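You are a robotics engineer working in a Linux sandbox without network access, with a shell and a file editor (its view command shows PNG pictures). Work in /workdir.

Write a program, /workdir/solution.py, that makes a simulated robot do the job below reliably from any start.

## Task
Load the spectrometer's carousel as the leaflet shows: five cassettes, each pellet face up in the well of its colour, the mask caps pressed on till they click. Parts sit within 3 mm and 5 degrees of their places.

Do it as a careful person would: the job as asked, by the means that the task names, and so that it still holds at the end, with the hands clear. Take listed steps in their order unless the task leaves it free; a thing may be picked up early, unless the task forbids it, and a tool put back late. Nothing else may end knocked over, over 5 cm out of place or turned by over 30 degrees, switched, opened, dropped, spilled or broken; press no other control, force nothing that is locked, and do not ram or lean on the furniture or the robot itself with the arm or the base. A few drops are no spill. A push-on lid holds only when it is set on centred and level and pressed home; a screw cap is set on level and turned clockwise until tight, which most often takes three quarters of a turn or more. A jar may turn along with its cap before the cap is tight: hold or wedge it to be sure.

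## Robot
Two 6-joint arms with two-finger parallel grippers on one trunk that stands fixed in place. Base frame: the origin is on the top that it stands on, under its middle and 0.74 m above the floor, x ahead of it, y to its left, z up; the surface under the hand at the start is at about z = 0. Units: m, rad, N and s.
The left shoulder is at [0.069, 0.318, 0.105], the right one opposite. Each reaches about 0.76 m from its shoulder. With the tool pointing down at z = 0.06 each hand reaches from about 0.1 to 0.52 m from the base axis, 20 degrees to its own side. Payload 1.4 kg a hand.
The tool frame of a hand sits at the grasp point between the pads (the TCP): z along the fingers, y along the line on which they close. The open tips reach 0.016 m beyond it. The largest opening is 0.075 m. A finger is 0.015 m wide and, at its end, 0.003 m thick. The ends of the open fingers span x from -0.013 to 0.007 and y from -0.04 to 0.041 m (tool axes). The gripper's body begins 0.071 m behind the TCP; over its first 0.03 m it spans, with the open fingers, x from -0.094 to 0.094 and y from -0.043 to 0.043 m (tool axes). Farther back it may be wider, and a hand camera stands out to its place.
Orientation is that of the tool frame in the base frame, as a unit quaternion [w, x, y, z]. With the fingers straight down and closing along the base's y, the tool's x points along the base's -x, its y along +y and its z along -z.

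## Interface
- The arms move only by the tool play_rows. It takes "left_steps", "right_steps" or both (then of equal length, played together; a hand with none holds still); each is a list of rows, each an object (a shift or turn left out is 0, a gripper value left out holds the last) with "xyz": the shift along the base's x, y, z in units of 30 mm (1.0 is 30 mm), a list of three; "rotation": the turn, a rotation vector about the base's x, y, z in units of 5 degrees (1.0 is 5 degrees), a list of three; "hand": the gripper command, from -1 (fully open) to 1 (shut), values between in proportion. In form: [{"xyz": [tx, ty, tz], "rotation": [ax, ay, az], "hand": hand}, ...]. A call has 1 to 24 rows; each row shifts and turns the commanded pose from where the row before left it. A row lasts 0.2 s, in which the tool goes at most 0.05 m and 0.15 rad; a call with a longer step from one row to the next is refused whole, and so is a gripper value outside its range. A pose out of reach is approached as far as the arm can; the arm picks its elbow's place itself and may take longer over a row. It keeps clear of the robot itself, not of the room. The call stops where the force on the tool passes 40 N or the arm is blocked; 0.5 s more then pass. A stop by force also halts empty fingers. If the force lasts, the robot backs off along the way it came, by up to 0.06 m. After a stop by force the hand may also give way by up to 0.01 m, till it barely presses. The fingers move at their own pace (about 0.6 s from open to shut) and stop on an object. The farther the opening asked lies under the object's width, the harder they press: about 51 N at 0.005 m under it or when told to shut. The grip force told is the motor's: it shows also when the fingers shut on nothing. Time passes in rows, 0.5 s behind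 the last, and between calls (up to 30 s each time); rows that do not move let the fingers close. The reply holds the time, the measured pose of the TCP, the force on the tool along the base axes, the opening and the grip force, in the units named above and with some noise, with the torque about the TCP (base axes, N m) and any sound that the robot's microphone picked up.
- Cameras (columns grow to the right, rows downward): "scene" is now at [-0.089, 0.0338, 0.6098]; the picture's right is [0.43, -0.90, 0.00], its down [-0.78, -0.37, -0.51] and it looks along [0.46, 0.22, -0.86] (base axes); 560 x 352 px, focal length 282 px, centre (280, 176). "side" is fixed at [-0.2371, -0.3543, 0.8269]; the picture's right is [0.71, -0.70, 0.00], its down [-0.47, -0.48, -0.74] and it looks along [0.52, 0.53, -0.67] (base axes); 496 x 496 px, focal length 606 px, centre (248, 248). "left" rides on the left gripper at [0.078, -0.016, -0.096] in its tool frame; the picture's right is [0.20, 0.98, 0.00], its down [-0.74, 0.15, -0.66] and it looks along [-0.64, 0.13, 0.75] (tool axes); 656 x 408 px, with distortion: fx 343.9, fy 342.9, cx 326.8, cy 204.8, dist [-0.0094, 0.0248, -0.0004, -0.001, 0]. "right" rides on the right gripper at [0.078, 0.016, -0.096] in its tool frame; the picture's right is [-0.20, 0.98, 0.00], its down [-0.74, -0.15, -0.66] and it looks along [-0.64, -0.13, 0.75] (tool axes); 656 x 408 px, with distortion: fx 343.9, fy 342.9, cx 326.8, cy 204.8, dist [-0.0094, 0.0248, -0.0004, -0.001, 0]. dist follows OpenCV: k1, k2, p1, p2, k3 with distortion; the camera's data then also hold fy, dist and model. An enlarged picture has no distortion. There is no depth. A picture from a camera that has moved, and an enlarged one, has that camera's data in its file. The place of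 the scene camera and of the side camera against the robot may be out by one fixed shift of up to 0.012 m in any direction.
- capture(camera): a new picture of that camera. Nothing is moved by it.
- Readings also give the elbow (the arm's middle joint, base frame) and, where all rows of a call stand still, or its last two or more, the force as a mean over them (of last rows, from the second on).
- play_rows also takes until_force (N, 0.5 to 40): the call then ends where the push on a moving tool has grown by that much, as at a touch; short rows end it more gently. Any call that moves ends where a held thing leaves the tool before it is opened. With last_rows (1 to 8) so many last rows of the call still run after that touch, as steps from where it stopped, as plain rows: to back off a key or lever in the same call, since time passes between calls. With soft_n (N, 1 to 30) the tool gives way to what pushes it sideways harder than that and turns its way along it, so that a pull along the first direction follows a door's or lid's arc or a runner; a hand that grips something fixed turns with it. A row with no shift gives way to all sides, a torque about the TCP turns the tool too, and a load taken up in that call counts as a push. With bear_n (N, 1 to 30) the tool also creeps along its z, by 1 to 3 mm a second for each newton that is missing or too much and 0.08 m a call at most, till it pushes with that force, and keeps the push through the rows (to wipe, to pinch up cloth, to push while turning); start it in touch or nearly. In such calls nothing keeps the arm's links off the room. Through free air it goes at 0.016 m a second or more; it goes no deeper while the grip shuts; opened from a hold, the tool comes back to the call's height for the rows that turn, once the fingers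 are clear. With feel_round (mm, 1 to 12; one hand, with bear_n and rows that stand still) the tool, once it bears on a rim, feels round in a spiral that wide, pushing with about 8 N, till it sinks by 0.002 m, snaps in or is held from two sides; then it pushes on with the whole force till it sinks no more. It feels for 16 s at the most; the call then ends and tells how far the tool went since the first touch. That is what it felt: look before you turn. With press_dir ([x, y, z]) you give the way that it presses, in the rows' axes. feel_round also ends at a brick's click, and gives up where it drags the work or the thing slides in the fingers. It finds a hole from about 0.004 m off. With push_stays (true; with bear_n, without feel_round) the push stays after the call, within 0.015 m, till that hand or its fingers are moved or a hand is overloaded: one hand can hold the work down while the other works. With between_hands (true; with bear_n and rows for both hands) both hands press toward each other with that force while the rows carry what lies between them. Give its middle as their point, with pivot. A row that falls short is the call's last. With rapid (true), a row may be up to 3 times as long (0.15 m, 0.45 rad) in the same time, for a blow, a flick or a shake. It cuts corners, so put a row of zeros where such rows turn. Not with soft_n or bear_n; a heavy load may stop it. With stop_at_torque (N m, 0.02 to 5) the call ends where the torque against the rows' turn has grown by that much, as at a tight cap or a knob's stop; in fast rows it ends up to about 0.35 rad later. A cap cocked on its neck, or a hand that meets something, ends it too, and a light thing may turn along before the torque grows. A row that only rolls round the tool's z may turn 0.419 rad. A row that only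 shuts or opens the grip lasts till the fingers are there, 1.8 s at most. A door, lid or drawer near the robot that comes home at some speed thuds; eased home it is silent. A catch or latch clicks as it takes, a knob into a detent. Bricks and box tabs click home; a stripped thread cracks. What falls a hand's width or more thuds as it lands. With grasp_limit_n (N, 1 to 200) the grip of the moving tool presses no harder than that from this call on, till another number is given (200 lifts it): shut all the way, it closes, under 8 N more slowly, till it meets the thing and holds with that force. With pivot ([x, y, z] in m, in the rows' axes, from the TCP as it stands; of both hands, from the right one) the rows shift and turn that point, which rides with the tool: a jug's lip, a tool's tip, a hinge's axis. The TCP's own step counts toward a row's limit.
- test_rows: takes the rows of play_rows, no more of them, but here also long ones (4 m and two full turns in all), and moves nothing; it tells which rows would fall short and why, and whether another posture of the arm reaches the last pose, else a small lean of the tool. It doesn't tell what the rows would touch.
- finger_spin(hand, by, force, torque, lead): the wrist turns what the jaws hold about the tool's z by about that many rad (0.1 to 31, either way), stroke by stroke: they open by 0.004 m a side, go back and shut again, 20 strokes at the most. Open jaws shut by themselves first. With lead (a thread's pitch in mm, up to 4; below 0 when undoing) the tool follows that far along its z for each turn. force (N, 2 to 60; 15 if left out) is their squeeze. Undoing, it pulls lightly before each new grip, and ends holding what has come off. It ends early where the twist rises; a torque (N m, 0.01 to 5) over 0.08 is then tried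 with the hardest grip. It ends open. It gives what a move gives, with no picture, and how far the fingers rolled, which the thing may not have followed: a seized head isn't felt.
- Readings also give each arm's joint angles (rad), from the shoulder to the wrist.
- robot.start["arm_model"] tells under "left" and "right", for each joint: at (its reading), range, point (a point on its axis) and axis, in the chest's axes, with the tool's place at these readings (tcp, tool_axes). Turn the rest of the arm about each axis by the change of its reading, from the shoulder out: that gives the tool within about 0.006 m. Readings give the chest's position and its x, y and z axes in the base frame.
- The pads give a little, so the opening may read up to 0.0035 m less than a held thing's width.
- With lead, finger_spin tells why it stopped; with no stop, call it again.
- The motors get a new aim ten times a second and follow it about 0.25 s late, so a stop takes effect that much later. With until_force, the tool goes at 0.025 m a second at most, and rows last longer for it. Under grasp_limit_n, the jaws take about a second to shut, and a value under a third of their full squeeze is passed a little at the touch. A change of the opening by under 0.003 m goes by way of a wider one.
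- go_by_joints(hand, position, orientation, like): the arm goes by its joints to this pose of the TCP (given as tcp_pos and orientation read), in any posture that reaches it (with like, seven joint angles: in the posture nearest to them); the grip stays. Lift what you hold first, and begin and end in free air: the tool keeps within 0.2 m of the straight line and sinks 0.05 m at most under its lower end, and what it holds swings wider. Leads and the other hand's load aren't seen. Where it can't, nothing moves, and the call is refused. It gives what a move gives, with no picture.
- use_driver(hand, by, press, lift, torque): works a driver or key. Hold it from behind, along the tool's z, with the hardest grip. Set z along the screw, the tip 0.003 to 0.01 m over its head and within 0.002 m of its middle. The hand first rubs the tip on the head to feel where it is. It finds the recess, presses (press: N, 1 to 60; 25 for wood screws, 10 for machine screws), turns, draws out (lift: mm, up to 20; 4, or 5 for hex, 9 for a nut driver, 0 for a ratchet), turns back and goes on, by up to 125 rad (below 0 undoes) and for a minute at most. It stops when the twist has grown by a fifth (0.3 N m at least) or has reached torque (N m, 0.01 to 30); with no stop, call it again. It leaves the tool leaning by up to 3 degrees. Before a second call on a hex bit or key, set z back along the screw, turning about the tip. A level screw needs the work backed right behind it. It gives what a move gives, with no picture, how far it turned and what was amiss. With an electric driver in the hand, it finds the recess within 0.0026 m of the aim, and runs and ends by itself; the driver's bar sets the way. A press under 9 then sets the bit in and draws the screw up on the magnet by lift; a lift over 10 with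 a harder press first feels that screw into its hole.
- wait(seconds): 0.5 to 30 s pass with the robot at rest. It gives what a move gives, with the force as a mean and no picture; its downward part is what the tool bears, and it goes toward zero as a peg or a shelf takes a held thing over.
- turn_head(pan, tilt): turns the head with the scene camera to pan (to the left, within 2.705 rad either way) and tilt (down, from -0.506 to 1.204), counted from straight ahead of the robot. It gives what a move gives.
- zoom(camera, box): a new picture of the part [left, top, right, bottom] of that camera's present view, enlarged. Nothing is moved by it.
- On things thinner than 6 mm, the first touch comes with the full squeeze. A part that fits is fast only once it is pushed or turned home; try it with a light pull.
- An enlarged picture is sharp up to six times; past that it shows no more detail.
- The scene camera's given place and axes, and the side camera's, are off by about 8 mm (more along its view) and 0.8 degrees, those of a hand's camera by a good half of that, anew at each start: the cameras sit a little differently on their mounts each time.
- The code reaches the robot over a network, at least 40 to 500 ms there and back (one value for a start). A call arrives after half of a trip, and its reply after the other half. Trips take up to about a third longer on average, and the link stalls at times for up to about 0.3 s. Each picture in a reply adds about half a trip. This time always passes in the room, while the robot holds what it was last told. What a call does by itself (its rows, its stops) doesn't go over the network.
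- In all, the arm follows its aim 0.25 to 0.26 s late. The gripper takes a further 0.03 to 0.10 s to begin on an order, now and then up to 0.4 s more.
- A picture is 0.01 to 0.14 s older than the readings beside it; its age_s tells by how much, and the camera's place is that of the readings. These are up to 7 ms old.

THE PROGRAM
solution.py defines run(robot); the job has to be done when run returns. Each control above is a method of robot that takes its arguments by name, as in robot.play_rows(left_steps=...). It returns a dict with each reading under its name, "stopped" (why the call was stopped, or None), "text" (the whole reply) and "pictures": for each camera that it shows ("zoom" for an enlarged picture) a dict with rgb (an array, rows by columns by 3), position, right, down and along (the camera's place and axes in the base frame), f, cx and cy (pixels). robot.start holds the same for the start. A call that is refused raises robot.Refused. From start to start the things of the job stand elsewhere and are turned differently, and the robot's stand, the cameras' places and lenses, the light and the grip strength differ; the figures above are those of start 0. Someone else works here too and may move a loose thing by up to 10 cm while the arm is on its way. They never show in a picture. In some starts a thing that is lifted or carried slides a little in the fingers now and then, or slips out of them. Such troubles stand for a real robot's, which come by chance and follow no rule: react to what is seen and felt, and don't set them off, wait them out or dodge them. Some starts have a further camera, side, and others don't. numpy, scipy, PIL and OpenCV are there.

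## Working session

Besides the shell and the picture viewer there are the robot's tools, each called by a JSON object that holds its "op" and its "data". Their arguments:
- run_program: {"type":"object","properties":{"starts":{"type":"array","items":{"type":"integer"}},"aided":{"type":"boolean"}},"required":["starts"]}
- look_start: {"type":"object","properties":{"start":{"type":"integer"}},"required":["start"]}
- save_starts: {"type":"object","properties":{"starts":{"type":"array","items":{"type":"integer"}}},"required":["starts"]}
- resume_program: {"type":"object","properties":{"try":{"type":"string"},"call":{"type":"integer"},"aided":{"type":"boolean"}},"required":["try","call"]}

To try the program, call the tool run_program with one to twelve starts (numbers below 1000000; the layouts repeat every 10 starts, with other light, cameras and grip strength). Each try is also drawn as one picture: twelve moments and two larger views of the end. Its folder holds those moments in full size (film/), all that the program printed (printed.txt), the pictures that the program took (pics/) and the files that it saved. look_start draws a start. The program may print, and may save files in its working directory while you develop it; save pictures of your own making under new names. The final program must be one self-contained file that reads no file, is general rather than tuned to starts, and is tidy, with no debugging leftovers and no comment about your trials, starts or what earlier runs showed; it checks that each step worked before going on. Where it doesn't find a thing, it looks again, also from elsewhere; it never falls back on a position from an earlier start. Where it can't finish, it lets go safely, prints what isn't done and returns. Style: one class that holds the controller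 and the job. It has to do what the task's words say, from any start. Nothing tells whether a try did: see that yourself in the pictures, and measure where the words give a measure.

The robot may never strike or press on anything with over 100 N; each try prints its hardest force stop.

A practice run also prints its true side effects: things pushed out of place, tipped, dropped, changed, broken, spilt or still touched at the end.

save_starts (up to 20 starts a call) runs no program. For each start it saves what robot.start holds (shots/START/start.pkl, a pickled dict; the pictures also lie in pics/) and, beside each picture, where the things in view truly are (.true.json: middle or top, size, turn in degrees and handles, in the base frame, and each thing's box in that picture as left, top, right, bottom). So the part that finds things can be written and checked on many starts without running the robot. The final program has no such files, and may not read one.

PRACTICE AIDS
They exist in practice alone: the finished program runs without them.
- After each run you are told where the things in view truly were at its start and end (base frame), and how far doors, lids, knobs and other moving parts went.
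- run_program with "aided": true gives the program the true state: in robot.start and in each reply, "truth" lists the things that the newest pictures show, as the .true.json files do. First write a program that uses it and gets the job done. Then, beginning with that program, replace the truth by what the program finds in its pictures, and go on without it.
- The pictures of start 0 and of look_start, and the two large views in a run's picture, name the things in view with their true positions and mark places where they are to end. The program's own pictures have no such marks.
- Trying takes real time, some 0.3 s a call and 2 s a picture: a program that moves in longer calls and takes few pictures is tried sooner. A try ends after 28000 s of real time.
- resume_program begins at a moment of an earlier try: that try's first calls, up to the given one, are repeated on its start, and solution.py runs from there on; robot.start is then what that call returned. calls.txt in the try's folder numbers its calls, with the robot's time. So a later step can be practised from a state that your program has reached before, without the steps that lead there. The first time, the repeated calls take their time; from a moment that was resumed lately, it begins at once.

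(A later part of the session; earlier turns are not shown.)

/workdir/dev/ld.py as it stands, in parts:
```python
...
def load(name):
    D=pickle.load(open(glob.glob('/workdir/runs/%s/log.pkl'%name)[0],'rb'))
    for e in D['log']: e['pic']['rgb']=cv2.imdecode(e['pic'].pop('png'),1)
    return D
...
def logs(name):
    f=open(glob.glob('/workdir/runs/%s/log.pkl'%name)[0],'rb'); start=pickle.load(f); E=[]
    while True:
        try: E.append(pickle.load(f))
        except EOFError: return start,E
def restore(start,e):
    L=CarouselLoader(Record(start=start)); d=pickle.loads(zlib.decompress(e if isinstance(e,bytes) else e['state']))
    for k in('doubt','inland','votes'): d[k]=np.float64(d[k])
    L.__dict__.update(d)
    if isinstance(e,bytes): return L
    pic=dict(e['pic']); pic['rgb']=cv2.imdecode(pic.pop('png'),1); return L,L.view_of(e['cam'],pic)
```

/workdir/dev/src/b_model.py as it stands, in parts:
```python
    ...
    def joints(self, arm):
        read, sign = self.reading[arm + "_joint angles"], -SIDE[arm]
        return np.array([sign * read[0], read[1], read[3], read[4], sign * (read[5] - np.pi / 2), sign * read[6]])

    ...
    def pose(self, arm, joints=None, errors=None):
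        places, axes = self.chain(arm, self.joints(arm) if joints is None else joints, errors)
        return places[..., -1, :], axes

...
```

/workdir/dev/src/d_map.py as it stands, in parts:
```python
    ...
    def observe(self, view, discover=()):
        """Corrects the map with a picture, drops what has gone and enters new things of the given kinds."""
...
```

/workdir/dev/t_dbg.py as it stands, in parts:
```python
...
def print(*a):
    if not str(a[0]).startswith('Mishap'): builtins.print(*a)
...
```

{"op": "run_program", "data": {"starts": [10,11,12,13,14,15,16,17,18,19], "aided": true}}

```text
start 10: the program ran to its end; ended at 1008 s after 572 calls; force stops 0; side effects: none; picture: runs/014_start10/film.png
truly, at the start (base frame, m): cassette body middle [0.195, 0.449, 0.016], turned 84.0 degrees; pellet support middle [0.309, 0.548, 0.02], turned -110.0 degrees; red ore pellet middle [0.114, 0.092, 0.006], turned -127.0 degrees; cassette body middle [0.311, 0.653, 0.016], turned -99.0 degrees; pellet support middle [0.454, 0.652, 0.02], turned -24.0 degrees; white ore pellet middle [0.342, -0.016, 0.006], turned -166.0 degrees; cassette body middle [0.219, 0.687, 0.016], turned -163.0 degrees; pellet support middle [0.114, 0.51, 0.02], turned 167.0 degrees; orange ore pellet middle [0.449, 0.301, 0.006], turned -168.0 degrees; cassette body middle [0.304, 0.471, 0.016], turned -119.0 degrees; pellet support middle [0.433, 0.72, 0.02], turned 152.0 degrees; black ore pellet middle [0.242, 0.046, 0.006], turned 112.0 degrees; cassette body middle [0.399, 0.473, 0.016], turned 77.0 degrees; pellet support middle [0.281, 0.769, 0.02], turned 156.0 degrees; green ore pellet middle [0.314, 0.178, 0.006], turned 65.0 degrees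; mask cap middle [0.145, 0.175, 0.015], turned 150.0 degrees
truly, at the end (base frame, m): cassette body middle [0.371, 0.259, 0.038], turned 16.0 degrees; pellet support middle [0.372, 0.341, 0.046], turned -150.0 degrees; red ore pellet middle [0.244, 0.3, 0.068], turned -37.0 degrees; cassette body middle [0.244, 0.3, 0.038], turned -135.0 degrees; pellet support middle [0.293, 0.366, 0.046], turned -41.0 degrees; white ore pellet middle [0.294, 0.234, 0.068], turned -134.0 degrees; cassette body middle [0.293, 0.366, 0.038], turned 152.0 degrees; pellet support middle [0.371, 0.258, 0.046], turned 76.0 degrees; orange ore pellet middle [0.371, 0.259, 0.068], turned -179.0 degrees; cassette body middle [0.371, 0.341, 0.038], turned -169.0 degrees; pellet support middle [0.244, 0.3, 0.046], turned 130.0 degrees; black ore pellet middle [0.371, 0.341, 0.068], turned 176.0 degrees; cassette body middle [0.293, 0.234, 0.038], turned 30.0 degrees; pellet support middle [0.294, 0.234, 0.046], turned 71.0 degrees; green ore pellet middle [0.293, 0.366, 0.068], turned 169.0 degrees; mask cap middle [0.371, 0.259, 0.062], turned 175.0 degrees
[572 v79] END stacks [4, 4, 4, 4, 4] real 889 sim 1008

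start 11: the program ran to its end; ended at 1058 s after 488 calls; force stops 0; side effects: xc support2 is still touched; picture: runs/014_start11/film.png
truly, at the start (base frame, m): cassette body middle [0.451, 0.387, 0.016], turned -122.0 degrees; pellet support middle [0.513, 0.569, 0.02], turned 114.0 degrees; red ore pellet middle [0.134, -0.252, 0.006], turned -136.0 degrees; cassette body middle [0.82, 0.413, 0.016], turned 171.0 degrees; pellet support middle [0.612, 0.2, 0.02], turned 144.0 degrees; white ore pellet middle [0.106, -0.053, 0.006], turned 104.0 degrees; cassette body middle [0.652, 0.47, 0.016], turned -3.0 degrees; pellet support middle [0.788, 0.568, 0.02], turned -37.0 degrees; orange ore pellet middle [0.237, 0.076, 0.006], turned 21.0 degrees; cassette body middle [0.608, 0.398, 0.016], turned 137.0 degrees; pellet support middle [0.591, 0.275, 0.02], turned -29.0 degrees; black ore pellet middle [0.318, 0.093, 0.006], turned 32.0 degrees; cassette body middle [0.504, 0.316, 0.016], turned 171.0 degrees; pellet support middle [0.709, 0.351, 0.02], turned 109.0 degrees; green ore pellet middle [0.337, -0.19, 0.006], turned 119.0 degrees; mask cap middle [0.301, 0.243, 0.015], turned -34.0 degrees
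truly, at the end (base frame, m): cassette body middle [0.504, 0.191, 0.038], turned -149.0 degrees; pellet support middle [0.504, 0.192, 0.046], turned 68.0 degrees; red ore pellet middle [0.134, -0.252, 0.006], turned -136.0 degrees; cassette body middle [0.385, 0.251, 0.038], turned -160.0 degrees; pellet support middle [0.369, 0.374, 0.02], turned 167.0 degrees; white ore pellet middle [0.106, -0.053, 0.006], turned 104.0 degrees; cassette body middle [0.372, 0.17, 0.038], turned -50.0 degrees; pellet support middle [0.12, 0.413, 0.15], turned -3.0 degrees; orange ore pellet middle [0.237, 0.076, 0.006], turned 21.0 degrees; cassette body middle [0.466, 0.264, 0.038], turned 132.0 degrees; pellet support middle [0.446, 0.133, 0.046], turned -50.0 degrees; black ore pellet middle [0.318, 0.093, 0.006], turned 32.0 degrees; cassette body middle [0.446, 0.133, 0.038], turned 97.0 degrees; pellet support middle [0.465, 0.264, 0.046], turned 80.0 degrees; green ore pellet middle [0.337, -0.19, 0.006], turned 119.0 degrees; mask cap middle [0.301, 0.243, 0.015], turned -34.0 degrees
Not done: the green well lacks its pellet, cap.
Not done: the black well lacks its pellet, cap.
Not done: the orange well lacks its pellet, cap.
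Not done: the white well lacks its support, pellet, cap.
Not done: the red well lacks its support, pellet, cap.
[488 v64] END stacks [1, 2, 1, 2, 2] real 879 sim 1058

start 12: the program ran to its end; ended at 1326 s after 785 calls; force stops 0; side effects: none; picture: runs/014_start12/film.png
truly, at the start (base frame, m): cassette body middle [0.491, 0.39, 0.016], turned 141.0 degrees; pellet support middle [0.673, 0.416, 0.02], turned -112.0 degrees; red ore pellet middle [0.04, 0.082, 0.006], turned -123.0 degrees; cassette body middle [0.586, 0.338, 0.016], turned 1.0 degrees; pellet support middle [0.822, 0.387, 0.02], turned -79.0 degrees; white ore pellet middle [0.206, 0.106, 0.006], turned 102.0 degrees; cassette body middle [0.629, 0.494, 0.016], turned -2.0 degrees; pellet support middle [0.733, 0.472, 0.02], turned -177.0 degrees; orange ore pellet middle [0.316, -0.218, 0.006], turned 108.0 degrees; cassette body middle [0.691, 0.564, 0.016], turned -112.0 degrees; pellet support middle [0.713, 0.303, 0.02], turned -52.0 degrees; black ore pellet middle [0.298, -0.096, 0.006], turned 139.0 degrees; cassette body middle [0.327, 0.395, 0.016], turned -43.0 degrees; pellet support middle [0.58, 0.156, 0.02], turned -56.0 degrees; green ore pellet middle [0.347, 0.118, 0.006], turned -7.0 degrees; mask cap middle [0.29, 0.261, 0.015], turned 153.0 degrees
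truly, at the end (base frame, m): cassette body middle [0.446, 0.133, 0.038], turned 107.0 degrees; pellet support middle [0.446, 0.132, 0.046], turned -146.0 degrees; red ore pellet middle [0.385, 0.252, 0.068], turned 2.0 degrees; cassette body middle [0.467, 0.264, 0.038], turned -9.0 degrees; pellet support middle [0.385, 0.252, 0.046], turned -104.0 degrees; white ore pellet middle [0.373, 0.17, 0.068], turned 132.0 degrees; cassette body middle [0.385, 0.251, 0.038], turned -38.0 degrees; pellet support middle [0.373, 0.17, 0.046], turned 137.0 degrees; orange ore pellet middle [0.446, 0.132, 0.068], turned 146.0 degrees; cassette body middle [0.373, 0.17, 0.038], turned -157.0 degrees; pellet support middle [0.467, 0.264, 0.046], turned -59.0 degrees; black ore pellet middle [0.505, 0.19, 0.068], turned -178.0 degrees; cassette body middle [0.504, 0.19, 0.038], turned -75.0 degrees; pellet support middle [0.504, 0.19, 0.046], turned -44.0 degrees; green ore pellet middle [0.467, 0.264, 0.068], turned -50.0 degrees; mask cap middle [0.446, 0.133, 0.062], turned 168.0 degrees
[785 v111] END stacks [4, 4, 4, 4, 4] real 1133 sim 1326

start 13: the program ran to its end; ended at 1234 s after 682 calls; force stops 0; side effects: none; picture: runs/014_start13/film.png
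truly, at the start (base frame, m): cassette body middle [0.194, 0.365, 0.016], turned -26.0 degrees; pellet support middle [0.441, 0.525, 0.02], turned -146.0 degrees; red ore pellet middle [0.422, -0.185, 0.006], turned 162.0 degrees; cassette body middle [0.448, 0.783, 0.016], turned -156.0 degrees; pellet support middle [0.161, 0.725, 0.02], turned 68.0 degrees; white ore pellet middle [0.218, -0.112, 0.006], turned 110.0 degrees; cassette body middle [0.135, 0.606, 0.016], turned 175.0 degrees; pellet support middle [0.223, 0.591, 0.02], turned 104.0 degrees; orange ore pellet middle [0.259, 0.141, 0.006], turned 3.0 degrees; cassette body middle [0.417, 0.676, 0.016], turned -33.0 degrees; pellet support middle [0.455, 0.345, 0.02], turned -125.0 degrees; black ore pellet middle [0.282, 0.038, 0.006], turned 122.0 degrees; cassette body middle [0.304, 0.731, 0.016], turned 36.0 degrees; pellet support middle [0.265, 0.518, 0.02], turned 138.0 degrees; green ore pellet middle [0.416, -0.116, 0.006], turned -11.0 degrees; mask cap middle [0.133, -0.086, 0.015], turned -51.0 degrees
truly, at the end (base frame, m): cassette body middle [0.372, 0.341, 0.038], turned -16.0 degrees; pellet support middle [0.293, 0.233, 0.046], turned 155.0 degrees; red ore pellet middle [0.245, 0.3, 0.068], turned -121.0 degrees; cassette body middle [0.293, 0.367, 0.038], turned -172.0 degrees; pellet support middle [0.245, 0.3, 0.046], turned 8.0 degrees; white ore pellet middle [0.293, 0.234, 0.068], turned 157.0 degrees; cassette body middle [0.293, 0.234, 0.038], turned 71.0 degrees; pellet support middle [0.371, 0.259, 0.046], turned 45.0 degrees; orange ore pellet middle [0.371, 0.259, 0.068], turned 30.0 degrees; cassette body middle [0.371, 0.259, 0.038], turned -78.0 degrees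; pellet support middle [0.294, 0.367, 0.046], turned -117.0 degrees; black ore pellet middle [0.372, 0.342, 0.068], turned -179.0 degrees; cassette body middle [0.245, 0.3, 0.038], turned -5.0 degrees; pellet support middle [0.372, 0.342, 0.046], turned 96.0 degrees; green ore pellet middle [0.294, 0.367, 0.068], turned 56.0 degrees; mask cap middle [0.371, 0.259, 0.062], turned 33.0 degrees
[682 v96] END stacks [4, 4, 4, 4, 4] real 1069 sim 1234

start 14: the program ran to its end; ended at 858 s after 473 calls; force stops 0; side effects: none; picture: runs/014_start14/film.png
truly, at the start (base frame, m): cassette body middle [0.487, 0.138, 0.016], turned 78.0 degrees; pellet support middle [0.51, 0.416, 0.02], turned 150.0 degrees; red ore pellet middle [0.069, -0.05, 0.006], turned 84.0 degrees; cassette body middle [0.41, 0.365, 0.016], turned -16.0 degrees; pellet support middle [0.673, 0.582, 0.02], turned 164.0 degrees; white ore pellet middle [0.199, 0.202, 0.006], turned -130.0 degrees; cassette body middle [0.212, 0.292, 0.016], turned 48.0 degrees; pellet support middle [0.674, 0.412, 0.02], turned -19.0 degrees; orange ore pellet middle [0.369, -0.151, 0.006], turned -176.0 degrees; cassette body middle [0.743, 0.47, 0.016], turned 125.0 degrees; pellet support middle [0.424, 0.515, 0.02], turned 150.0 degrees; black ore pellet middle [-0.117, -0.034, 0.006], turned 142.0 degrees; cassette body middle [0.406, 0.008, 0.016], turned 118.0 degrees; pellet support middle [0.515, 0.247, 0.02], turned -28.0 degrees; green ore pellet middle [0.065, 0.113, 0.006], turned 155.0 degrees; mask cap middle [0.179, -0.216, 0.015], turned -4.0 degrees
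truly, at the end (base frame, m): cassette body middle [0.301, 0.17, 0.038], turned 80.0 degrees; pellet support middle [0.395, 0.263, 0.046], turned 129.0 degrees; red ore pellet middle [0.069, -0.05, 0.006], turned 84.0 degrees; cassette body middle [0.375, 0.133, 0.038], turned -56.0 degrees; pellet support middle [0.301, 0.169, 0.046], turned 109.0 degrees; white ore pellet middle [0.199, 0.202, 0.006], turned -130.0 degrees; cassette body middle [0.433, 0.191, 0.038], turned 3.0 degrees; pellet support middle [0.314, 0.25, 0.046], turned -37.0 degrees; orange ore pellet middle [0.369, -0.151, 0.006], turned -176.0 degrees; cassette body middle [0.314, 0.251, 0.038], turned 105.0 degrees; pellet support middle [0.432, 0.19, 0.046], turned 101.0 degrees; black ore pellet middle [-0.157, 0.046, 0.006], turned 160.0 degrees; cassette body middle [0.396, 0.263, 0.038], turned 154.0 degrees; pellet support middle [0.374, 0.133, 0.046], turned -50.0 degrees; green ore pellet middle [0.065, 0.113, 0.006], turned 155.0 degrees; mask cap middle [0.179, -0.216, 0.015], turned -4.0 degrees
Not done: the green well lacks its pellet, cap.
Not done: the black well lacks its pellet, cap.
Not done: the orange well lacks its pellet, cap.
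Not done: the white well lacks its pellet, cap.
Not done: the red well lacks its pellet, cap.
[473 v76] END stacks [2, 2, 2, 2, 2] real 822 sim 858

start 15: the program ran to its end; ended at 470 s after 237 calls; force stops 0; side effects: none; picture: runs/014_start15/film.png
truly, at the start (base frame, m): cassette body middle [0.28, -0.021, 0.016], turned -41.0 degrees; pellet support middle [0.261, 0.077, 0.02], turned -42.0 degrees; red ore pellet middle [0.503, -0.113, 0.006], turned -25.0 degrees; cassette body middle [0.04, -0.109, 0.016], turned 48.0 degrees; pellet support middle [0.156, 0.025, 0.02], turned -171.0 degrees; white ore pellet middle [0.53, -0.179, 0.006], turned 70.0 degrees; cassette body middle [0.182, -0.217, 0.016], turned -176.0 degrees; pellet support middle [0.101, -0.068, 0.02], turned -6.0 degrees; orange ore pellet middle [0.754, -0.403, 0.006], turned 28.0 degrees; cassette body middle [-0.042, 0.202, 0.016], turned -137.0 degrees; pellet support middle [0.19, 0.096, 0.02], turned -86.0 degrees; black ore pellet middle [0.566, -0.515, 0.006], turned 117.0 degrees; cassette body middle [0.401, 0.018, 0.016], turned -13.0 degrees; pellet support middle [0.277, 0.194, 0.02], turned -131.0 degrees; green ore pellet middle [0.602, -0.23, 0.006], turned 12.0 degrees; mask cap middle [0.634, -0.311, 0.015], turned 24.0 degrees
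truly, at the end (base frame, m): cassette body middle [0.375, -0.062, 0.038], turned -115.0 degrees; pellet support middle [0.261, 0.077, 0.02], turned -42.0 degrees; red ore pellet middle [0.503, -0.113, 0.006], turned -25.0 degrees; cassette body middle [0.434, -0.12, 0.038], turned -9.0 degrees; pellet support middle [0.156, 0.025, 0.02], turned -171.0 degrees; white ore pellet middle [0.53, -0.179, 0.006], turned 70.0 degrees; cassette body middle [0.182, -0.217, 0.016], turned -176.0 degrees; pellet support middle [0.101, -0.068, 0.02], turned -6.0 degrees; orange ore pellet middle [0.754, -0.403, 0.006], turned 28.0 degrees; cassette body middle [0.302, -0.1, 0.038], turned -153.0 degrees; pellet support middle [0.19, 0.096, 0.02], turned -86.0 degrees; black ore pellet middle [0.566, -0.515, 0.006], turned 117.0 degrees; cassette body middle [0.395, -0.194, 0.038], turned -38.0 degrees; pellet support middle [0.277, 0.194, 0.02], turned -131.0 degrees; green ore pellet middle [0.602, -0.23, 0.006], turned 12.0 degrees; mask cap middle [0.634, -0.311, 0.015], turned 24.0 degrees
Not done: the green well lacks its support, pellet, cap.
Not done: the black well lacks its support, pellet, cap.
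Not done: the orange well lacks its support, pellet, cap.
Not done: the white well lacks its support, pellet, cap.
Not done: the red well lacks its body, support, pellet, cap.
[237 v40] END stacks [1, 1, 1, 0, 1] real 491 sim 470

start 16: the program ran to its end; ended at 903 s after 560 calls; force stops 0; side effects: none; picture: runs/014_start16/film.png
truly, at the start (base frame, m): cassette body middle [0.273, 0.176, 0.016], turned -175.0 degrees; pellet support middle [0.442, 0.566, 0.02], turned -66.0 degrees; red ore pellet middle [0.074, 0.163, 0.006], turned 74.0 degrees; cassette body middle [0.28, 0.402, 0.016], turned 62.0 degrees; pellet support middle [0.575, 0.374, 0.02], turned 90.0 degrees; white ore pellet middle [0.242, -0.14, 0.006], turned -152.0 degrees; cassette body middle [0.442, 0.401, 0.016], turned -156.0 degrees; pellet support middle [0.674, 0.576, 0.02], turned 82.0 degrees; orange ore pellet middle [0.434, 0.145, 0.006], turned -119.0 degrees; cassette body middle [0.634, 0.678, 0.016], turned -78.0 degrees; pellet support middle [0.675, 0.379, 0.02], turned -158.0 degrees; black ore pellet middle [0.117, 0.352, 0.006], turned 141.0 degrees; cassette body middle [0.499, 0.228, 0.016], turned -15.0 degrees; pellet support middle [0.629, 0.491, 0.02], turned 38.0 degrees; green ore pellet middle [0.166, 0.136, 0.006], turned -70.0 degrees; mask cap middle [-0.035, -0.105, 0.015], turned 86.0 degrees
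truly, at the end (base frame, m): cassette body middle [0.395, 0.335, 0.038], turned 151.0 degrees; pellet support middle [0.432, 0.261, 0.046], turned -106.0 degrees; red ore pellet middle [0.074, 0.163, 0.006], turned 74.0 degrees; cassette body middle [0.433, 0.262, 0.038], turned 73.0 degrees; pellet support middle [0.301, 0.24, 0.046], turned 69.0 degrees; white ore pellet middle [0.242, -0.14, 0.006], turned -152.0 degrees; cassette body middle [0.375, 0.204, 0.038], turned 153.0 degrees; pellet support middle [0.314, 0.321, 0.046], turned 22.0 degrees; orange ore pellet middle [0.434, 0.145, 0.006], turned -119.0 degrees; cassette body middle [0.301, 0.241, 0.038], turned -137.0 degrees; pellet support middle [0.395, 0.335, 0.046], turned 178.0 degrees; black ore pellet middle [0.117, 0.352, 0.006], turned 141.0 degrees; cassette body middle [0.315, 0.321, 0.038], turned 9.0 degrees; pellet support middle [0.375, 0.204, 0.046], turned -37.0 degrees; green ore pellet middle [0.166, 0.136, 0.006], turned -70.0 degrees; mask cap middle [-0.035, -0.105, 0.015], turned 86.0 degrees
[403 v63]    !! stopped in row 9 (left hand): the held thing left the tool; the commanded pose is now the measured one | []
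Not done: the green well lacks its pellet, cap.
Not done: the black well lacks its pellet, cap.
Not done: the orange well lacks its pellet, cap.
Not done: the white well lacks its pellet, cap.
Not done: the red well lacks its pellet, cap.
[560 v76] END stacks [2, 2, 2, 2, 2] real 849 sim 903

start 17: the program ran to its end; ended at 814 s after 435 calls; force stops 0; side effects: none; picture: runs/014_start17/film.png
truly, at the start (base frame, m): cassette body middle [0.606, 0.481, 0.016], turned 118.0 degrees; pellet support middle [0.448, 0.366, 0.02], turned -158.0 degrees; red ore pellet middle [0.132, -0.046, 0.006], turned -164.0 degrees; cassette body middle [0.231, 0.319, 0.016], turned -90.0 degrees; pellet support middle [0.561, 0.395, 0.02], turned 1.0 degrees; white ore pellet middle [0.328, 0.016, 0.006], turned -135.0 degrees; cassette body middle [0.77, 0.451, 0.016], turned 2.0 degrees; pellet support middle [0.719, 0.526, 0.02], turned -74.0 degrees; orange ore pellet middle [0.016, 0.149, 0.006], turned 92.0 degrees; cassette body middle [0.343, 0.43, 0.016], turned 108.0 degrees; pellet support middle [0.572, 0.297, 0.02], turned -118.0 degrees; black ore pellet middle [0.222, -0.153, 0.006], turned -81.0 degrees; cassette body middle [0.662, 0.31, 0.016], turned -43.0 degrees; pellet support middle [0.513, 0.445, 0.02], turned 57.0 degrees; green ore pellet middle [-0.121, 0.007, 0.006], turned -11.0 degrees; mask cap middle [0.226, 0.115, 0.015], turned 123.0 degrees
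truly, at the end (base frame, m): cassette body middle [0.396, 0.264, 0.038], turned 105.0 degrees; pellet support middle [0.433, 0.191, 0.046], turned 176.0 degrees; red ore pellet middle [0.132, -0.046, 0.006], turned -164.0 degrees; cassette body middle [0.433, 0.191, 0.038], turned -133.0 degrees; pellet support middle [0.395, 0.265, 0.046], turned -16.0 degrees; white ore pellet middle [0.328, 0.016, 0.006], turned -135.0 degrees; cassette body middle [0.314, 0.251, 0.038], turned -34.0 degrees; pellet support middle [0.314, 0.252, 0.046], turned -122.0 degrees; orange ore pellet middle [0.375, 0.133, 0.068], turned 140.0 degrees; cassette body middle [0.375, 0.133, 0.038], turned 55.0 degrees; pellet support middle [0.301, 0.169, 0.046], turned -145.0 degrees; black ore pellet middle [0.433, 0.191, 0.068], turned -27.0 degrees; cassette body middle [0.302, 0.169, 0.038], turned -92.0 degrees; pellet support middle [0.375, 0.132, 0.046], turned 21.0 degrees; green ore pellet middle [-0.121, 0.007, 0.006], turned -11.0 degrees; mask cap middle [0.226, 0.115, 0.015], turned 123.0 degrees
Not done: the green well lacks its pellet, cap.
Not done: the black well lacks its cap.
Not done: the orange well lacks its cap.
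Not done: the white well lacks its pellet, cap.
Not done: the red well lacks its pellet, cap.
[435 v67] END stacks [2, 3, 3, 2, 2] real 769 sim 814

start 18: the program ran to its end; ended at 522 s after 276 calls; force stops 6, the hardest at 40 N; side effects: none; picture: runs/014_start18/film.png
truly, at the start (base frame, m): cassette body middle [0.641, 0.25, 0.016], turned -101.0 degrees; pellet support middle [0.63, 0.521, 0.02], turned -52.0 degrees; red ore pellet middle [0.309, -0.166, 0.006], turned 40.0 degrees; cassette body middle [0.316, 0.47, 0.016], turned 99.0 degrees; pellet support middle [0.414, 0.33, 0.02], turned -101.0 degrees; white ore pellet middle [0.554, 0.163, 0.006], turned 5.0 degrees; cassette body middle [0.44, 0.466, 0.016], turned -106.0 degrees; pellet support middle [0.631, 0.419, 0.02], turned 160.0 degrees; orange ore pellet middle [0.157, 0.138, 0.006], turned -121.0 degrees; cassette body middle [0.499, 0.392, 0.016], turned -58.0 degrees; pellet support middle [0.517, 0.226, 0.02], turned 103.0 degrees; black ore pellet middle [0.262, -0.22, 0.006], turned -10.0 degrees; cassette body middle [0.758, 0.478, 0.016], turned 167.0 degrees; pellet support middle [0.234, 0.33, 0.02], turned -135.0 degrees; green ore pellet middle [0.089, -0.054, 0.006], turned -47.0 degrees; mask cap middle [0.242, 0.085, 0.015], turned 85.0 degrees
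truly, at the end (base frame, m): cassette body middle [0.301, 0.17, 0.038], turned -128.0 degrees; pellet support middle [0.63, 0.529, 0.02], turned -49.0 degrees; red ore pellet middle [0.309, -0.166, 0.006], turned 40.0 degrees; cassette body middle [0.433, 0.191, 0.038], turned 46.0 degrees; pellet support middle [0.414, 0.33, 0.02], turned -101.0 degrees; white ore pellet middle [0.554, 0.163, 0.006], turned 5.0 degrees; cassette body middle [0.375, 0.133, 0.038], turned -161.0 degrees; pellet support middle [0.696, 0.41, 0.019], turned 96.0 degrees; orange ore pellet middle [0.157, 0.138, 0.006], turned -121.0 degrees; cassette body middle [0.396, 0.264, 0.038], turned -87.0 degrees; pellet support middle [0.517, 0.226, 0.02], turned 103.0 degrees; black ore pellet middle [0.262, -0.22, 0.006], turned -10.0 degrees; cassette body middle [0.735, 0.455, 0.016], turned -172.0 degrees; pellet support middle [0.234, 0.33, 0.02], turned -135.0 degrees; green ore pellet middle [0.089, -0.054, 0.006], turned -47.0 degrees; mask cap middle [0.242, 0.085, 0.015], turned 85.0 degrees
[139 v30]    !! stopped in row 23 (left hand): the arm was blocked (hand on something outside); the commanded pose is now the measured one | []
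[156 v32]    !! stopped in row 15 (left hand): the force on the tool passed its limit at 40 N (the readings are from after the stop); the commanded pose is now the measur
[178 v35]    !! stopped in row 18 (left hand): the force on the tool passed its limit at 40 N (the readings are from after the stop); the commanded pose is now the measur
[207 v42]    !! stopped in row 12 (left hand): the force on the tool passed its limit at 40 N (the readings are from after the stop); the commanded pose is now the measur
[222 v45]    !! stopped in row 18 (left hand): the force on the tool passed its limit at 40 N (the readings are from after the stop); the commanded pose is now the measur
Not done: the green well lacks its support, pellet, cap.
Not done: the black well lacks its support, pellet, cap.
Not done: the orange well lacks its support, pellet, cap.
Not done: the white well lacks its support, pellet, cap.
Not done: the red well lacks its body, support, pellet, cap.
[276 v58] END stacks [1, 1, 1, 1, 0] real 552 sim 522

start 19: the program ran to its end; ended at 909 s after 456 calls; force stops 0; side effects: none; picture: runs/014_start19/film.png
truly, at the start (base frame, m): cassette body middle [0.239, -0.263, 0.016], turned 149.0 degrees; pellet support middle [0.219, 0.138, 0.02], turned 23.0 degrees; red ore pellet middle [0.678, -0.571, 0.006], turned -56.0 degrees; cassette body middle [0.207, -0.1, 0.016], turned -57.0 degrees; pellet support middle [0.37, -0.086, 0.02], turned -95.0 degrees; white ore pellet middle [0.401, -0.348, 0.006], turned -28.0 degrees; cassette body middle [0.416, 0.006, 0.016], turned -19.0 degrees; pellet support middle [0.297, -0.154, 0.02], turned 31.0 degrees; orange ore pellet middle [0.529, -0.29, 0.006], turned -101.0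 degrees; cassette body middle [0.114, 0.115, 0.016], turned -51.0 degrees; pellet support middle [0.541, -0.131, 0.02], turned 22.0 degrees; black ore pellet middle [0.434, -0.505, 0.006], turned 132.0 degrees; cassette body middle [0.283, 0.084, 0.016], turned -135.0 degrees; pellet support middle [0.139, 0.023, 0.02], turned -152.0 degrees; green ore pellet middle [0.614, -0.217, 0.006], turned 161.0 degrees; mask cap middle [0.536, -0.552, 0.015], turned 150.0 degrees
truly, at the end (base frame, m): cassette body middle [0.503, -0.19, 0.038], turned 173.0 degrees; pellet support middle [0.466, -0.264, 0.046], turned -44.0 degrees; red ore pellet middle [0.678, -0.571, 0.006], turned -56.0 degrees; cassette body middle [0.446, -0.133, 0.038], turned -88.0 degrees; pellet support middle [0.445, -0.133, 0.046], turned -107.0 degrees; white ore pellet middle [0.401, -0.348, 0.006], turned -28.0 degrees; cassette body middle [0.385, -0.251, 0.038], turned -42.0 degrees; pellet support middle [0.503, -0.191, 0.046], turned 23.0 degrees; orange ore pellet middle [0.529, -0.29, 0.006], turned -101.0 degrees; cassette body middle [0.466, -0.264, 0.038], turned -140.0 degrees; pellet support middle [0.372, -0.17, 0.046], turned 14.0 degrees; black ore pellet middle [0.434, -0.505, 0.006], turned 132.0 degrees; cassette body middle [0.372, -0.17, 0.038], turned 176.0 degrees; pellet support middle [0.097, 0.009, 0.02], turned -73.0 degrees; green ore pellet middle [0.614, -0.217, 0.006], turned 161.0 degrees; mask cap middle [0.536, -0.552, 0.015], turned 150.0 degrees
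[198 v35]    !! stopped in row 9 (right hand): the held thing left the tool; the commanded pose is now the measured one | []
Not done: the green well lacks its pellet, cap.
Not done: the black well lacks its pellet, cap.
Not done: the orange well lacks its pellet, cap.
Not done: the white well lacks its pellet, cap.
Not done: the red well lacks its support, pellet, cap.
[456 v84] END stacks [2, 2, 1, 2, 2] real 791 sim 908
```

```bash
cd /workdir/runs; cat > /workdir/dev/rec.sh <<'E'
#!/bin/sh
# rec.sh run: mishaps of each start, runs of equal ones merged
cd /workdir/runs; for d in $1_*; do echo "== $d $(grep -c DRAG $d/trace.txt) drags $(grep -c '] ASIDE' $d/trace.txt) asides $(grep -c EXPLORE $d/trace.txt) explores $(tail -1 $d/trace.txt | cut -c1-70)"; grep -E 'RECOVER|!!|Error' $d/trace.txt | sed 's/RECOVER RuntimeError: //' | awk '{k=$0; sub(/^\[[^]]*\] */,"",k); k=substr(k,1,'${2:-130}'); if(k!=p){if(p!="")print "  " f, p, (n>1?"x" n:""); p=k; n=0; f=$1 $2} n++} END{if(p!="")print "  " f,p,(n>1?"x" n:"")}' | head -${3:-9}; done
E
chmod +x /workdir/dev/rec.sh; /workdir/dev/rec.sh 014
```

```text
== 014_start10 0 drags 0 asides 1 explores [572 v79] END stacks [4, 4, 4, 4, 4] real 889 sim 1008
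  [222v40] the support in the white well doesn't sit right 
== 014_start11 9 drags 32 asides 0 explores [488 v64] END stacks [1, 2, 1, 2, 2] real 879 sim 1058
  [166v29] the left arm stopped: it fell short 
  [203v34] a body needs another grasp x2
  [342v51] the support didn't go in x3
  [462v64] there is no free place on the table x24
== 014_start12 5 drags 11 asides 3 explores [785 v111] END stacks [4, 4, 4, 4, 4] real 1133 sim 1326
  [160v33] the body didn't go in x3
  [258v47] a body isn't where it was x2
  [603v93] left hand would fall short: row 19 (row 19: the arm would meet the robot's body; short by 0.032 m and 0.0 rad; another posture of  
  [606v93] left hand would fall short: row 16 (row 16: the arm would meet the robot's body; short by 0.049 m and 0.0 rad; another posture of  
== 014_start13 0 drags 3 asides 12 explores [682 v96] END stacks [4, 4, 4, 4, 4] real 1069 sim 1234
  [444v71] the pellet didn't go in x3
  [498v78] left hand would fall short: row 10 (row 10: the arm would meet the robot's body; short by 0.005 m and 0.0 rad; no clear posture re 
== 014_start14 2 drags 18 asides 5 explores [473 v76] END stacks [2, 2, 2, 2, 2] real 822 sim 858
  [179v38] a body needs another grasp x2
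  [195v43] a body isn't where it was 
  [345v60] the support didn't go in x3
  [446v73] the left arm has no free way x3
  [447v73] the right arm has no free way x2
  [447v73] the left arm has no free way 
  [447v73] the right arm has no free way x2
  [447v73] the left arm has no free way 
  [471v76] the right arm has no free way x5
== 014_start15 0 drags 4 asides 3 explores [237 v40] END stacks [1, 1, 1, 0, 1] real 491 sim 470
  [145v31] the right arm stopped: it fell short 
  [150v31] right hand would fall short: row 6 (row 6: the arm would meet the robot's body; short by 0.004 m and 0.017 rad; no clear posture r 
  [157v32] the right arm stopped: it fell short 
  [161v32] right hand would fall short: row 6, 7 (row 6: the arm would meet the other arm; short by 0.01 m and 0.017 rad; no clear posture re 
  [164v32] right hand would fall short: row 10 (row 10: the arm would meet the robot's body; short by 0.01 m and 0.017 rad; no clear posture  
  [175v33] the right arm stopped: it fell short 
  [179v33] right hand would fall short: row 8 (row 8: the arm would meet the robot's body; short by 0.007 m and 0.017 rad; no clear posture r 
  [187v34] the right arm stopped: it fell short 
  [232v40] no hand can get at a body x24
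== 014_start16 2 drags 32 asides 4 explores [560 v76] END stacks [2, 2, 2, 2, 2] real 849 sim 903
  [176v36] a body needs another grasp 
  [279v48] the support didn't go in x3
  [318v53] a support isn't where it was 
  [403v63] !! stopped in row 9 (left hand): the held thing left the tool; the commanded pose is now the measured one | [] 
  [405v63] the left arm stopped: stopped in row 9 (left hand): the held thing left the tool; the commanded pose is now the measured one 
  [501v76] left hand would fall short: row 22 (row 22: the arm would meet the robot's body; short by 0.057 m and 0.0 rad; no clear posture re 
  [505v76] left hand would fall short: row 18 (row 18: the arm would meet the robot's body; short by 0.044 m and 0.017 rad; no clear posture  
  [508v76] left hand would fall short: row 10, 11, 12 (row 10: the arm would meet the robot's body; short by 0.016 m and 0.07 rad; no clear p 
  [508v76] the left arm has no free way 
== 014_start17 6 drags 16 asides 0 explores [435 v67] END stacks [2, 3, 3, 2, 2] real 769 sim 814
  [413v63] the left arm has no free way x12
  [430v67] the right arm has no free way x2
  [430v67] the left arm has no free way 
  [430v67] the right arm has no free way 
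  [430v67] the left arm has no free way x4
  [430v67] the right arm has no free way x2
  [430v67] the left arm has no free way 
== 014_start18 7 drags 7 asides 10 explores [276 v58] END stacks [1, 1, 1, 1, 0] real 552 sim 522
  [112v26] a body isn't where it was 
  [139v30] !! stopped in row 23 (left hand): the arm was blocked (hand on something outside); the commanded pose is now the measured one | [] 
  [141v30] the left arm stopped: stopped in row 23 (left hand): the arm was blocked (hand on something outside); the commanded pose is now th 
  [156v32] !! stopped in row 15 (left hand): the force on the tool passed its limit at 40 N (the readings are from after the stop); the comma 
  [158v32] the left arm stopped: stopped in row 15 (left hand): the force on the tool passed its limit at 40 N (the readings are from after t 
  [178v35] !! stopped in row 18 (left hand): the force on the tool passed its limit at 40 N (the readings are from after the stop); the comma 
  [180v35] the left arm stopped: stopped in row 18 (left hand): the force on the tool passed its limit at 40 N (the readings are from after t 
  [184v36] a body needs another grasp 
  [194v39] a body isn't where it was x2
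== 014_start19 0 drags 0 asides 34 explores [456 v84] END stacks [2, 2, 1, 2, 2] real 791 sim 908
  [198v35] !! stopped in row 9 (right hand): the held thing left the tool; the commanded pose is now the measured one | [] 
  [200v35] the right arm stopped: stopped in row 9 (right hand): the held thing left the tool; the commanded pose is now the measured one 
  [336v57] the support in the green well doesn't sit right 
```

```bash
cd /workdir/runs; f(){ awk -v a=$2 -v b=$3 '{n=substr($1,2)+0; if(n>=a&&n<=b)print}' $1/trace.txt | grep -v -E "lookouts|look (left|right) seen [0-9]+ new \[\] lost \[\]" | cut -c1-${4:-170}; }; f 014_start11 325 385; echo; f 014_start12 140 165; echo; f 014_start13 425 447
```

```text
[328 v50]   settle [-3.2  1.4 -6. ] -> [-3.4  0.4 -7.2] in 5
[330 v50]   held w 37.7 foot err [-5.9  0.  -5.8]
[330 v50] INSERT support green well[467.  259.6]
[333 v51]   hold dfoot [-1.   0.4 -0.2] daxis [ 0.4  0.  -0.2] at [462.  261.7  96.4] truth[462. 266.  96.] tilt 1
[339 v51]   settle [-5.8  2.  -3.3] -> [-1.1 -0.6 -0.2] in 5
[340 v51]   entered [-0.7 -0.6 23.2] (mouth 28)
[342 v51]   seated [0.4 0.5 6. ] snap False F [4.8, -1.7, 4.4] truth[466. 265.  51.] tilt 1
[342 v51] RECOVER RuntimeError: the support didn't go in
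[343 v51] INSERT support green well[467.  259.6]
[346 v52]   hold dfoot [-0.2  0.1  0.1] daxis [ 0.1  0.  -0. ] at [464.2 260.9  92.6] truth[464. 266.  92.] tilt 1
[352 v52]   settle [-4.7  0.7 -4.3] -> [ 0.4 -0.   0.1] in 5
[353 v52]   entered [-0.4 -0.3 20.9] (mouth 28)
[355 v52]   seated [-0.2 -0.8  4.9] snap False F [3.2, -0.1, 3.4] truth[466. 265.  51.] tilt 1
[355 v52] RECOVER RuntimeError: the support didn't go in
[356 v52] INSERT support green well[467.  259.6]
[359 v53]   hold dfoot [-0.1  0.   0.1] daxis [ 0.  0. -0.] at [464.1 261.3  92.8] truth[464. 266.  93.] tilt 1
[364 v53]   settle [-2.1 -0.8 -5.9] -> [-0.5 -0.2 -0.1] in 4
[365 v53]   entered [-0.3 -0.2 23.6] (mouth 28)
[367 v53]   seated [-0.1 -1.   5.6] snap False F [4.1, -0.3, 4.6] truth[466. 265.  51.] tilt 1
[367 v53] RECOVER RuntimeError: the support didn't go in
[368 v53] ASIDE
[377 v55] PICK left support[708.2 347.7] cost 4.7 lean 0.80 open 53 q [  2.  60.  41.  33. -10.  -7.] ASIDE
[380 v56]   sight [ 0. -0.  0.] q 0.88 truth[709. 351.  20.] tilt 0
[381 v56]   settle [-0.9  0.8 -0.7] -> [-0.9  0.8 -0.7] in 0

[140 v32]   sight [0.2 0.1 0. ] q 0.82 truth[629. 494.  16.] tilt 0
[143 v32]   settle [ 1.8  0.1 -4.8] -> [ 0.   0.4 -2.4] in 2
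[146 v32]   settle [-0.1  1.8  0.8] -> [-0.2  0.3  1. ] in 2
[148 v32]   held w 50.2 foot err [-1.5 -0.  -0.5]
[148 v32] INSERT body white well[368.3 172.5]
[151 v33]   hold dfoot [ 2.9 -0.3 -2.8] daxis [-0.4  0.   0.3] at [361.  174.8  68.9] truth[369. 171.  68.] tilt 1
[157 v33]   settle [-2.7  2.1 -3.9] -> [1.1 0.1 0.4] in 5
[158 v33]   entered [ 0.9 -0.2  7.2] (mouth 8)
[160 v33]   seated [ 1.  -0.2  7.9] snap False F [0.7, 0.8, 2.6] truth[377. 169.  45.] tilt 1
[160 v33] RECOVER RuntimeError: the body didn't go in
[161 v33] INSERT body white well[368.2 172.4]
[164 v34]   hold dfoot [ 0.3 -0.2 -0.2] daxis [-0.2  0.   0.1] at [366.  171.6  69.5] truth[374. 169.  69.] tilt 0

[426 v70]   sight [ 0.4 -0.5  0. ] q 0.98 truth[ 422. -185.    6.] tilt 0
[427 v70]   settle [-0.4  1.1 -1.6] -> [-0.4  1.1 -1.6] in 0
[433 v70]   settle [-1.2 -3.6  1.6] -> [ -5.2   7.3 -16.4] in 5
[435 v70]   held w 30.2 foot err [ 3.1 -0.  -0.5]
[435 v70] INSERT pellet red well[246.6 296.3]
[438 v71]   hold dfoot [-1.  -1.1 -1.3] daxis [ 7.7 -0.  -3.5] at [248.3 294.1  97. ] truth[251. 301.  97.] tilt 1
[441 v71]   settle [ 0.5 -2.3  1.2] -> [ 0.3  0.2 -0. ] in 2
[442 v71]   entered [5.6 1.  5. ] (mouth 3)
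[444 v71]   seated [5.7 0.7 4.7] snap False F [-2.6, -2.2, 0.1] truth[255. 303.  72.] tilt 8
[444 v71] RECOVER RuntimeError: the pellet didn't go in
[445 v71] INSERT pellet red well[246.5 296.3]
```

```bash
cd /workdir/dev; cat > calls.py <<'E'
"""calls.py run a b arm: joint readings and true tcp for play_rows calls"""
from ld import *
start,E=logs(sys.argv[1]); a,b=map(int,sys.argv[2:4]); arm=sys.argv[4]
e=[e for e in E if e['call']<=b][-1]; L,v=restore(start,e); L.observe(v)
C=pickle.load(open('/workdir/runs/%s/calls.pkl'%sys.argv[1],'rb'))
for n,tag,rows,r,*more in C:
    if a<=n<=b:
        L.reading=r; q=L.joints(arm); p,ax=L.pose(arm)
        print(n,tag,rows,'q',q*1e3,'tcp',p*1e3,'F',np.array(r[arm+'_ft_force']),'w %.1f'%(r[arm+'_opening']*1e3),r['stopped'] or '')
print(L.extra_lag[arm]*1e3)
E
export OMP_NUM_THREADS=1 OPENBLAS_NUM_THREADS=1; python3 calls.py 014_start11 318 331 left; python3 calls.py 014_start13 426 436 left; grep PICK ../runs/014_start11/trace.txt | awk '{n=substr($1,2)+0; if(n>310&&n<330)print}'; grep PICK ../runs/014_start13/trace.txt | awk '{n=substr($1,2)+0; if(n>410&&n<430)print}'; python3 tv.py 014_start12 32 33 34
```

```text
318 pick 3 q [-185.  1056.   527.  1140.   -16.2   17. ] tcp [603.5 198.3  53.8] F [ 3.8 -1.2 -0.4] w 52.8 
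319 pick 3 q [-185.  1031.   565.  1127.   -16.2   17. ] tcp [600.9 198.8  56.3] F [ 4.7 -0.6  0.8] w 52.8 
320 pick 3 q [-185.  1016.   600.  1089.   -16.2   17. ] tcp [604.  198.2  55.8] F [-4.9  1.1 -2.6] w 52.8 
321 pick 3 q [-185.  1014.   621.  1089.   -16.2   17. ] tcp [600.2 198.9  50.4] F [11.8 -1.5  1.8] w 52.8 
322 pick 3 q [-185.  1011.   625.  1079.   -16.2   17. ] tcp [601.9 198.6  51.4] F [ 8.5 -3.2  1.7] w 52.8 
323 pick 9 q [-185.  1103.   482.  1176.   -19.2   17. ] tcp [600.7 199.4  40.3] F [ 4.3 -0.9  0.9] w 52.8 
324 pick 3 q [-185.  1063.   525.  1140.   -16.2   17. ] tcp [603.5 198.3  50.7] F [-2.2  0.5 -0.5] w 52.8 
325 pick 3 q [-185.  1063.   555.  1136.   -16.2   17. ] tcp [599.  199.2  41.9] F [ 1.8  0.4 -0.6] w 52.8 
326 pick 3 q [-185.  1047.   590.  1105.   -16.2   17. ] tcp [600.6 198.9  41.5] F [11.3 -2.3  1.5] w 52.8 
327 pick 3 q [-183.  1033.   611.  1089.   -16.2   17. ] tcp [601.3 199.9  43.4] F [ 5.8 -1.   1.1] w 52.8 
328 pick 3 q [-183.  1028.   637.  1075.    -9.2   17. ] tcp [599.6 199.   38.9] F [ 5.8 -2.3  0.6] w 52.8 
329 pick 1 q [-185.  1030.   635.  1075.   -10.2   17. ] tcp [599.7 198.   38.5] F [-3.8  0.5 -0.5] w 37.7 
330 pick 9 q [-185.   909.   670.  1068.    -9.2   17. ] tcp [599.2 197.8  92.2] F [-4.7  0.4 -2.6] w 37.7 
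[[ 0.   0.   0.   0.   0.   0. ]
 [ 0.   5.7  0.   6.   0.9  0. ]
 [ 0.  -1.1  0.   9.   4.8  0. ]]
427 pick 16 q [-937.  1206.   337.  1025.    20.8  -26. ] tcp [ 418.7 -181.2   29.7] F [-3.   3.8 -1.2] w 45.2 
428 pick 11 q [-937.  1223.   335.  1014.    38.8  -26. ] tcp [ 417.3 -184.1   21.5] F [-3.4  4.7 -1.2] w 45.2 
429 pick 3 q [-937.  1251.   293.  1051.    25.8  -26. ] tcp [ 416.9 -179.7   16.2] F [-1.4  1.4 -1.2] w 45.2 
430 pick 3 q [-937.  1211.   318.  1007.    22.8  -26. ] tcp [ 422.4 -186.9   34.4] F [ 2.6 -3.4  4.3] w 45.2 
431 pick 3 q [-937.  1278.   267.  1079.    24.8  -24. ] tcp [ 414.6 -175.9    7.1] F [-0.1 -1.1 -1.1] w 45.2 
432 pick 3 q [-937.  1204.   333.  1014.    20.8  -26. ] tcp [ 420.6 -183.9   33. ] F [ 1.9 -3.1  4.2] w 45.2 
433 pick 3 q [-937.  1283.   267.  1084.    22.8  -26. ] tcp [ 413.8 -174.4    4. ] F [-0.6  0.5 -1.5] w 45.2 
434 pick 1 q [-937.  1279.   223.  1070.    18.8  -24. ] tcp [ 420.6 -182.7   21. ] F [-1.3  0.5  0.1] w 30.3 
435 pick 9 q [-935.  1115.   281.  1026.    17.8  -24. ] tcp [ 425.7 -189.6  100.7] F [-0.9  0.7  1.5] w 30.2 
[[ 0.   0.   0.   0.   0.   0. ]
 [ 0.  -3.   0.   3.5 17.7  0. ]
 [ 0.  12.4  0.   2.8  0.9  0. ]]
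[423 v69] PICK left red pellet[ 423.3 -187.8] cost 0.4 lean 0.50 open 45 q [-54.  67.  26.  55.   1.  -2.]
```

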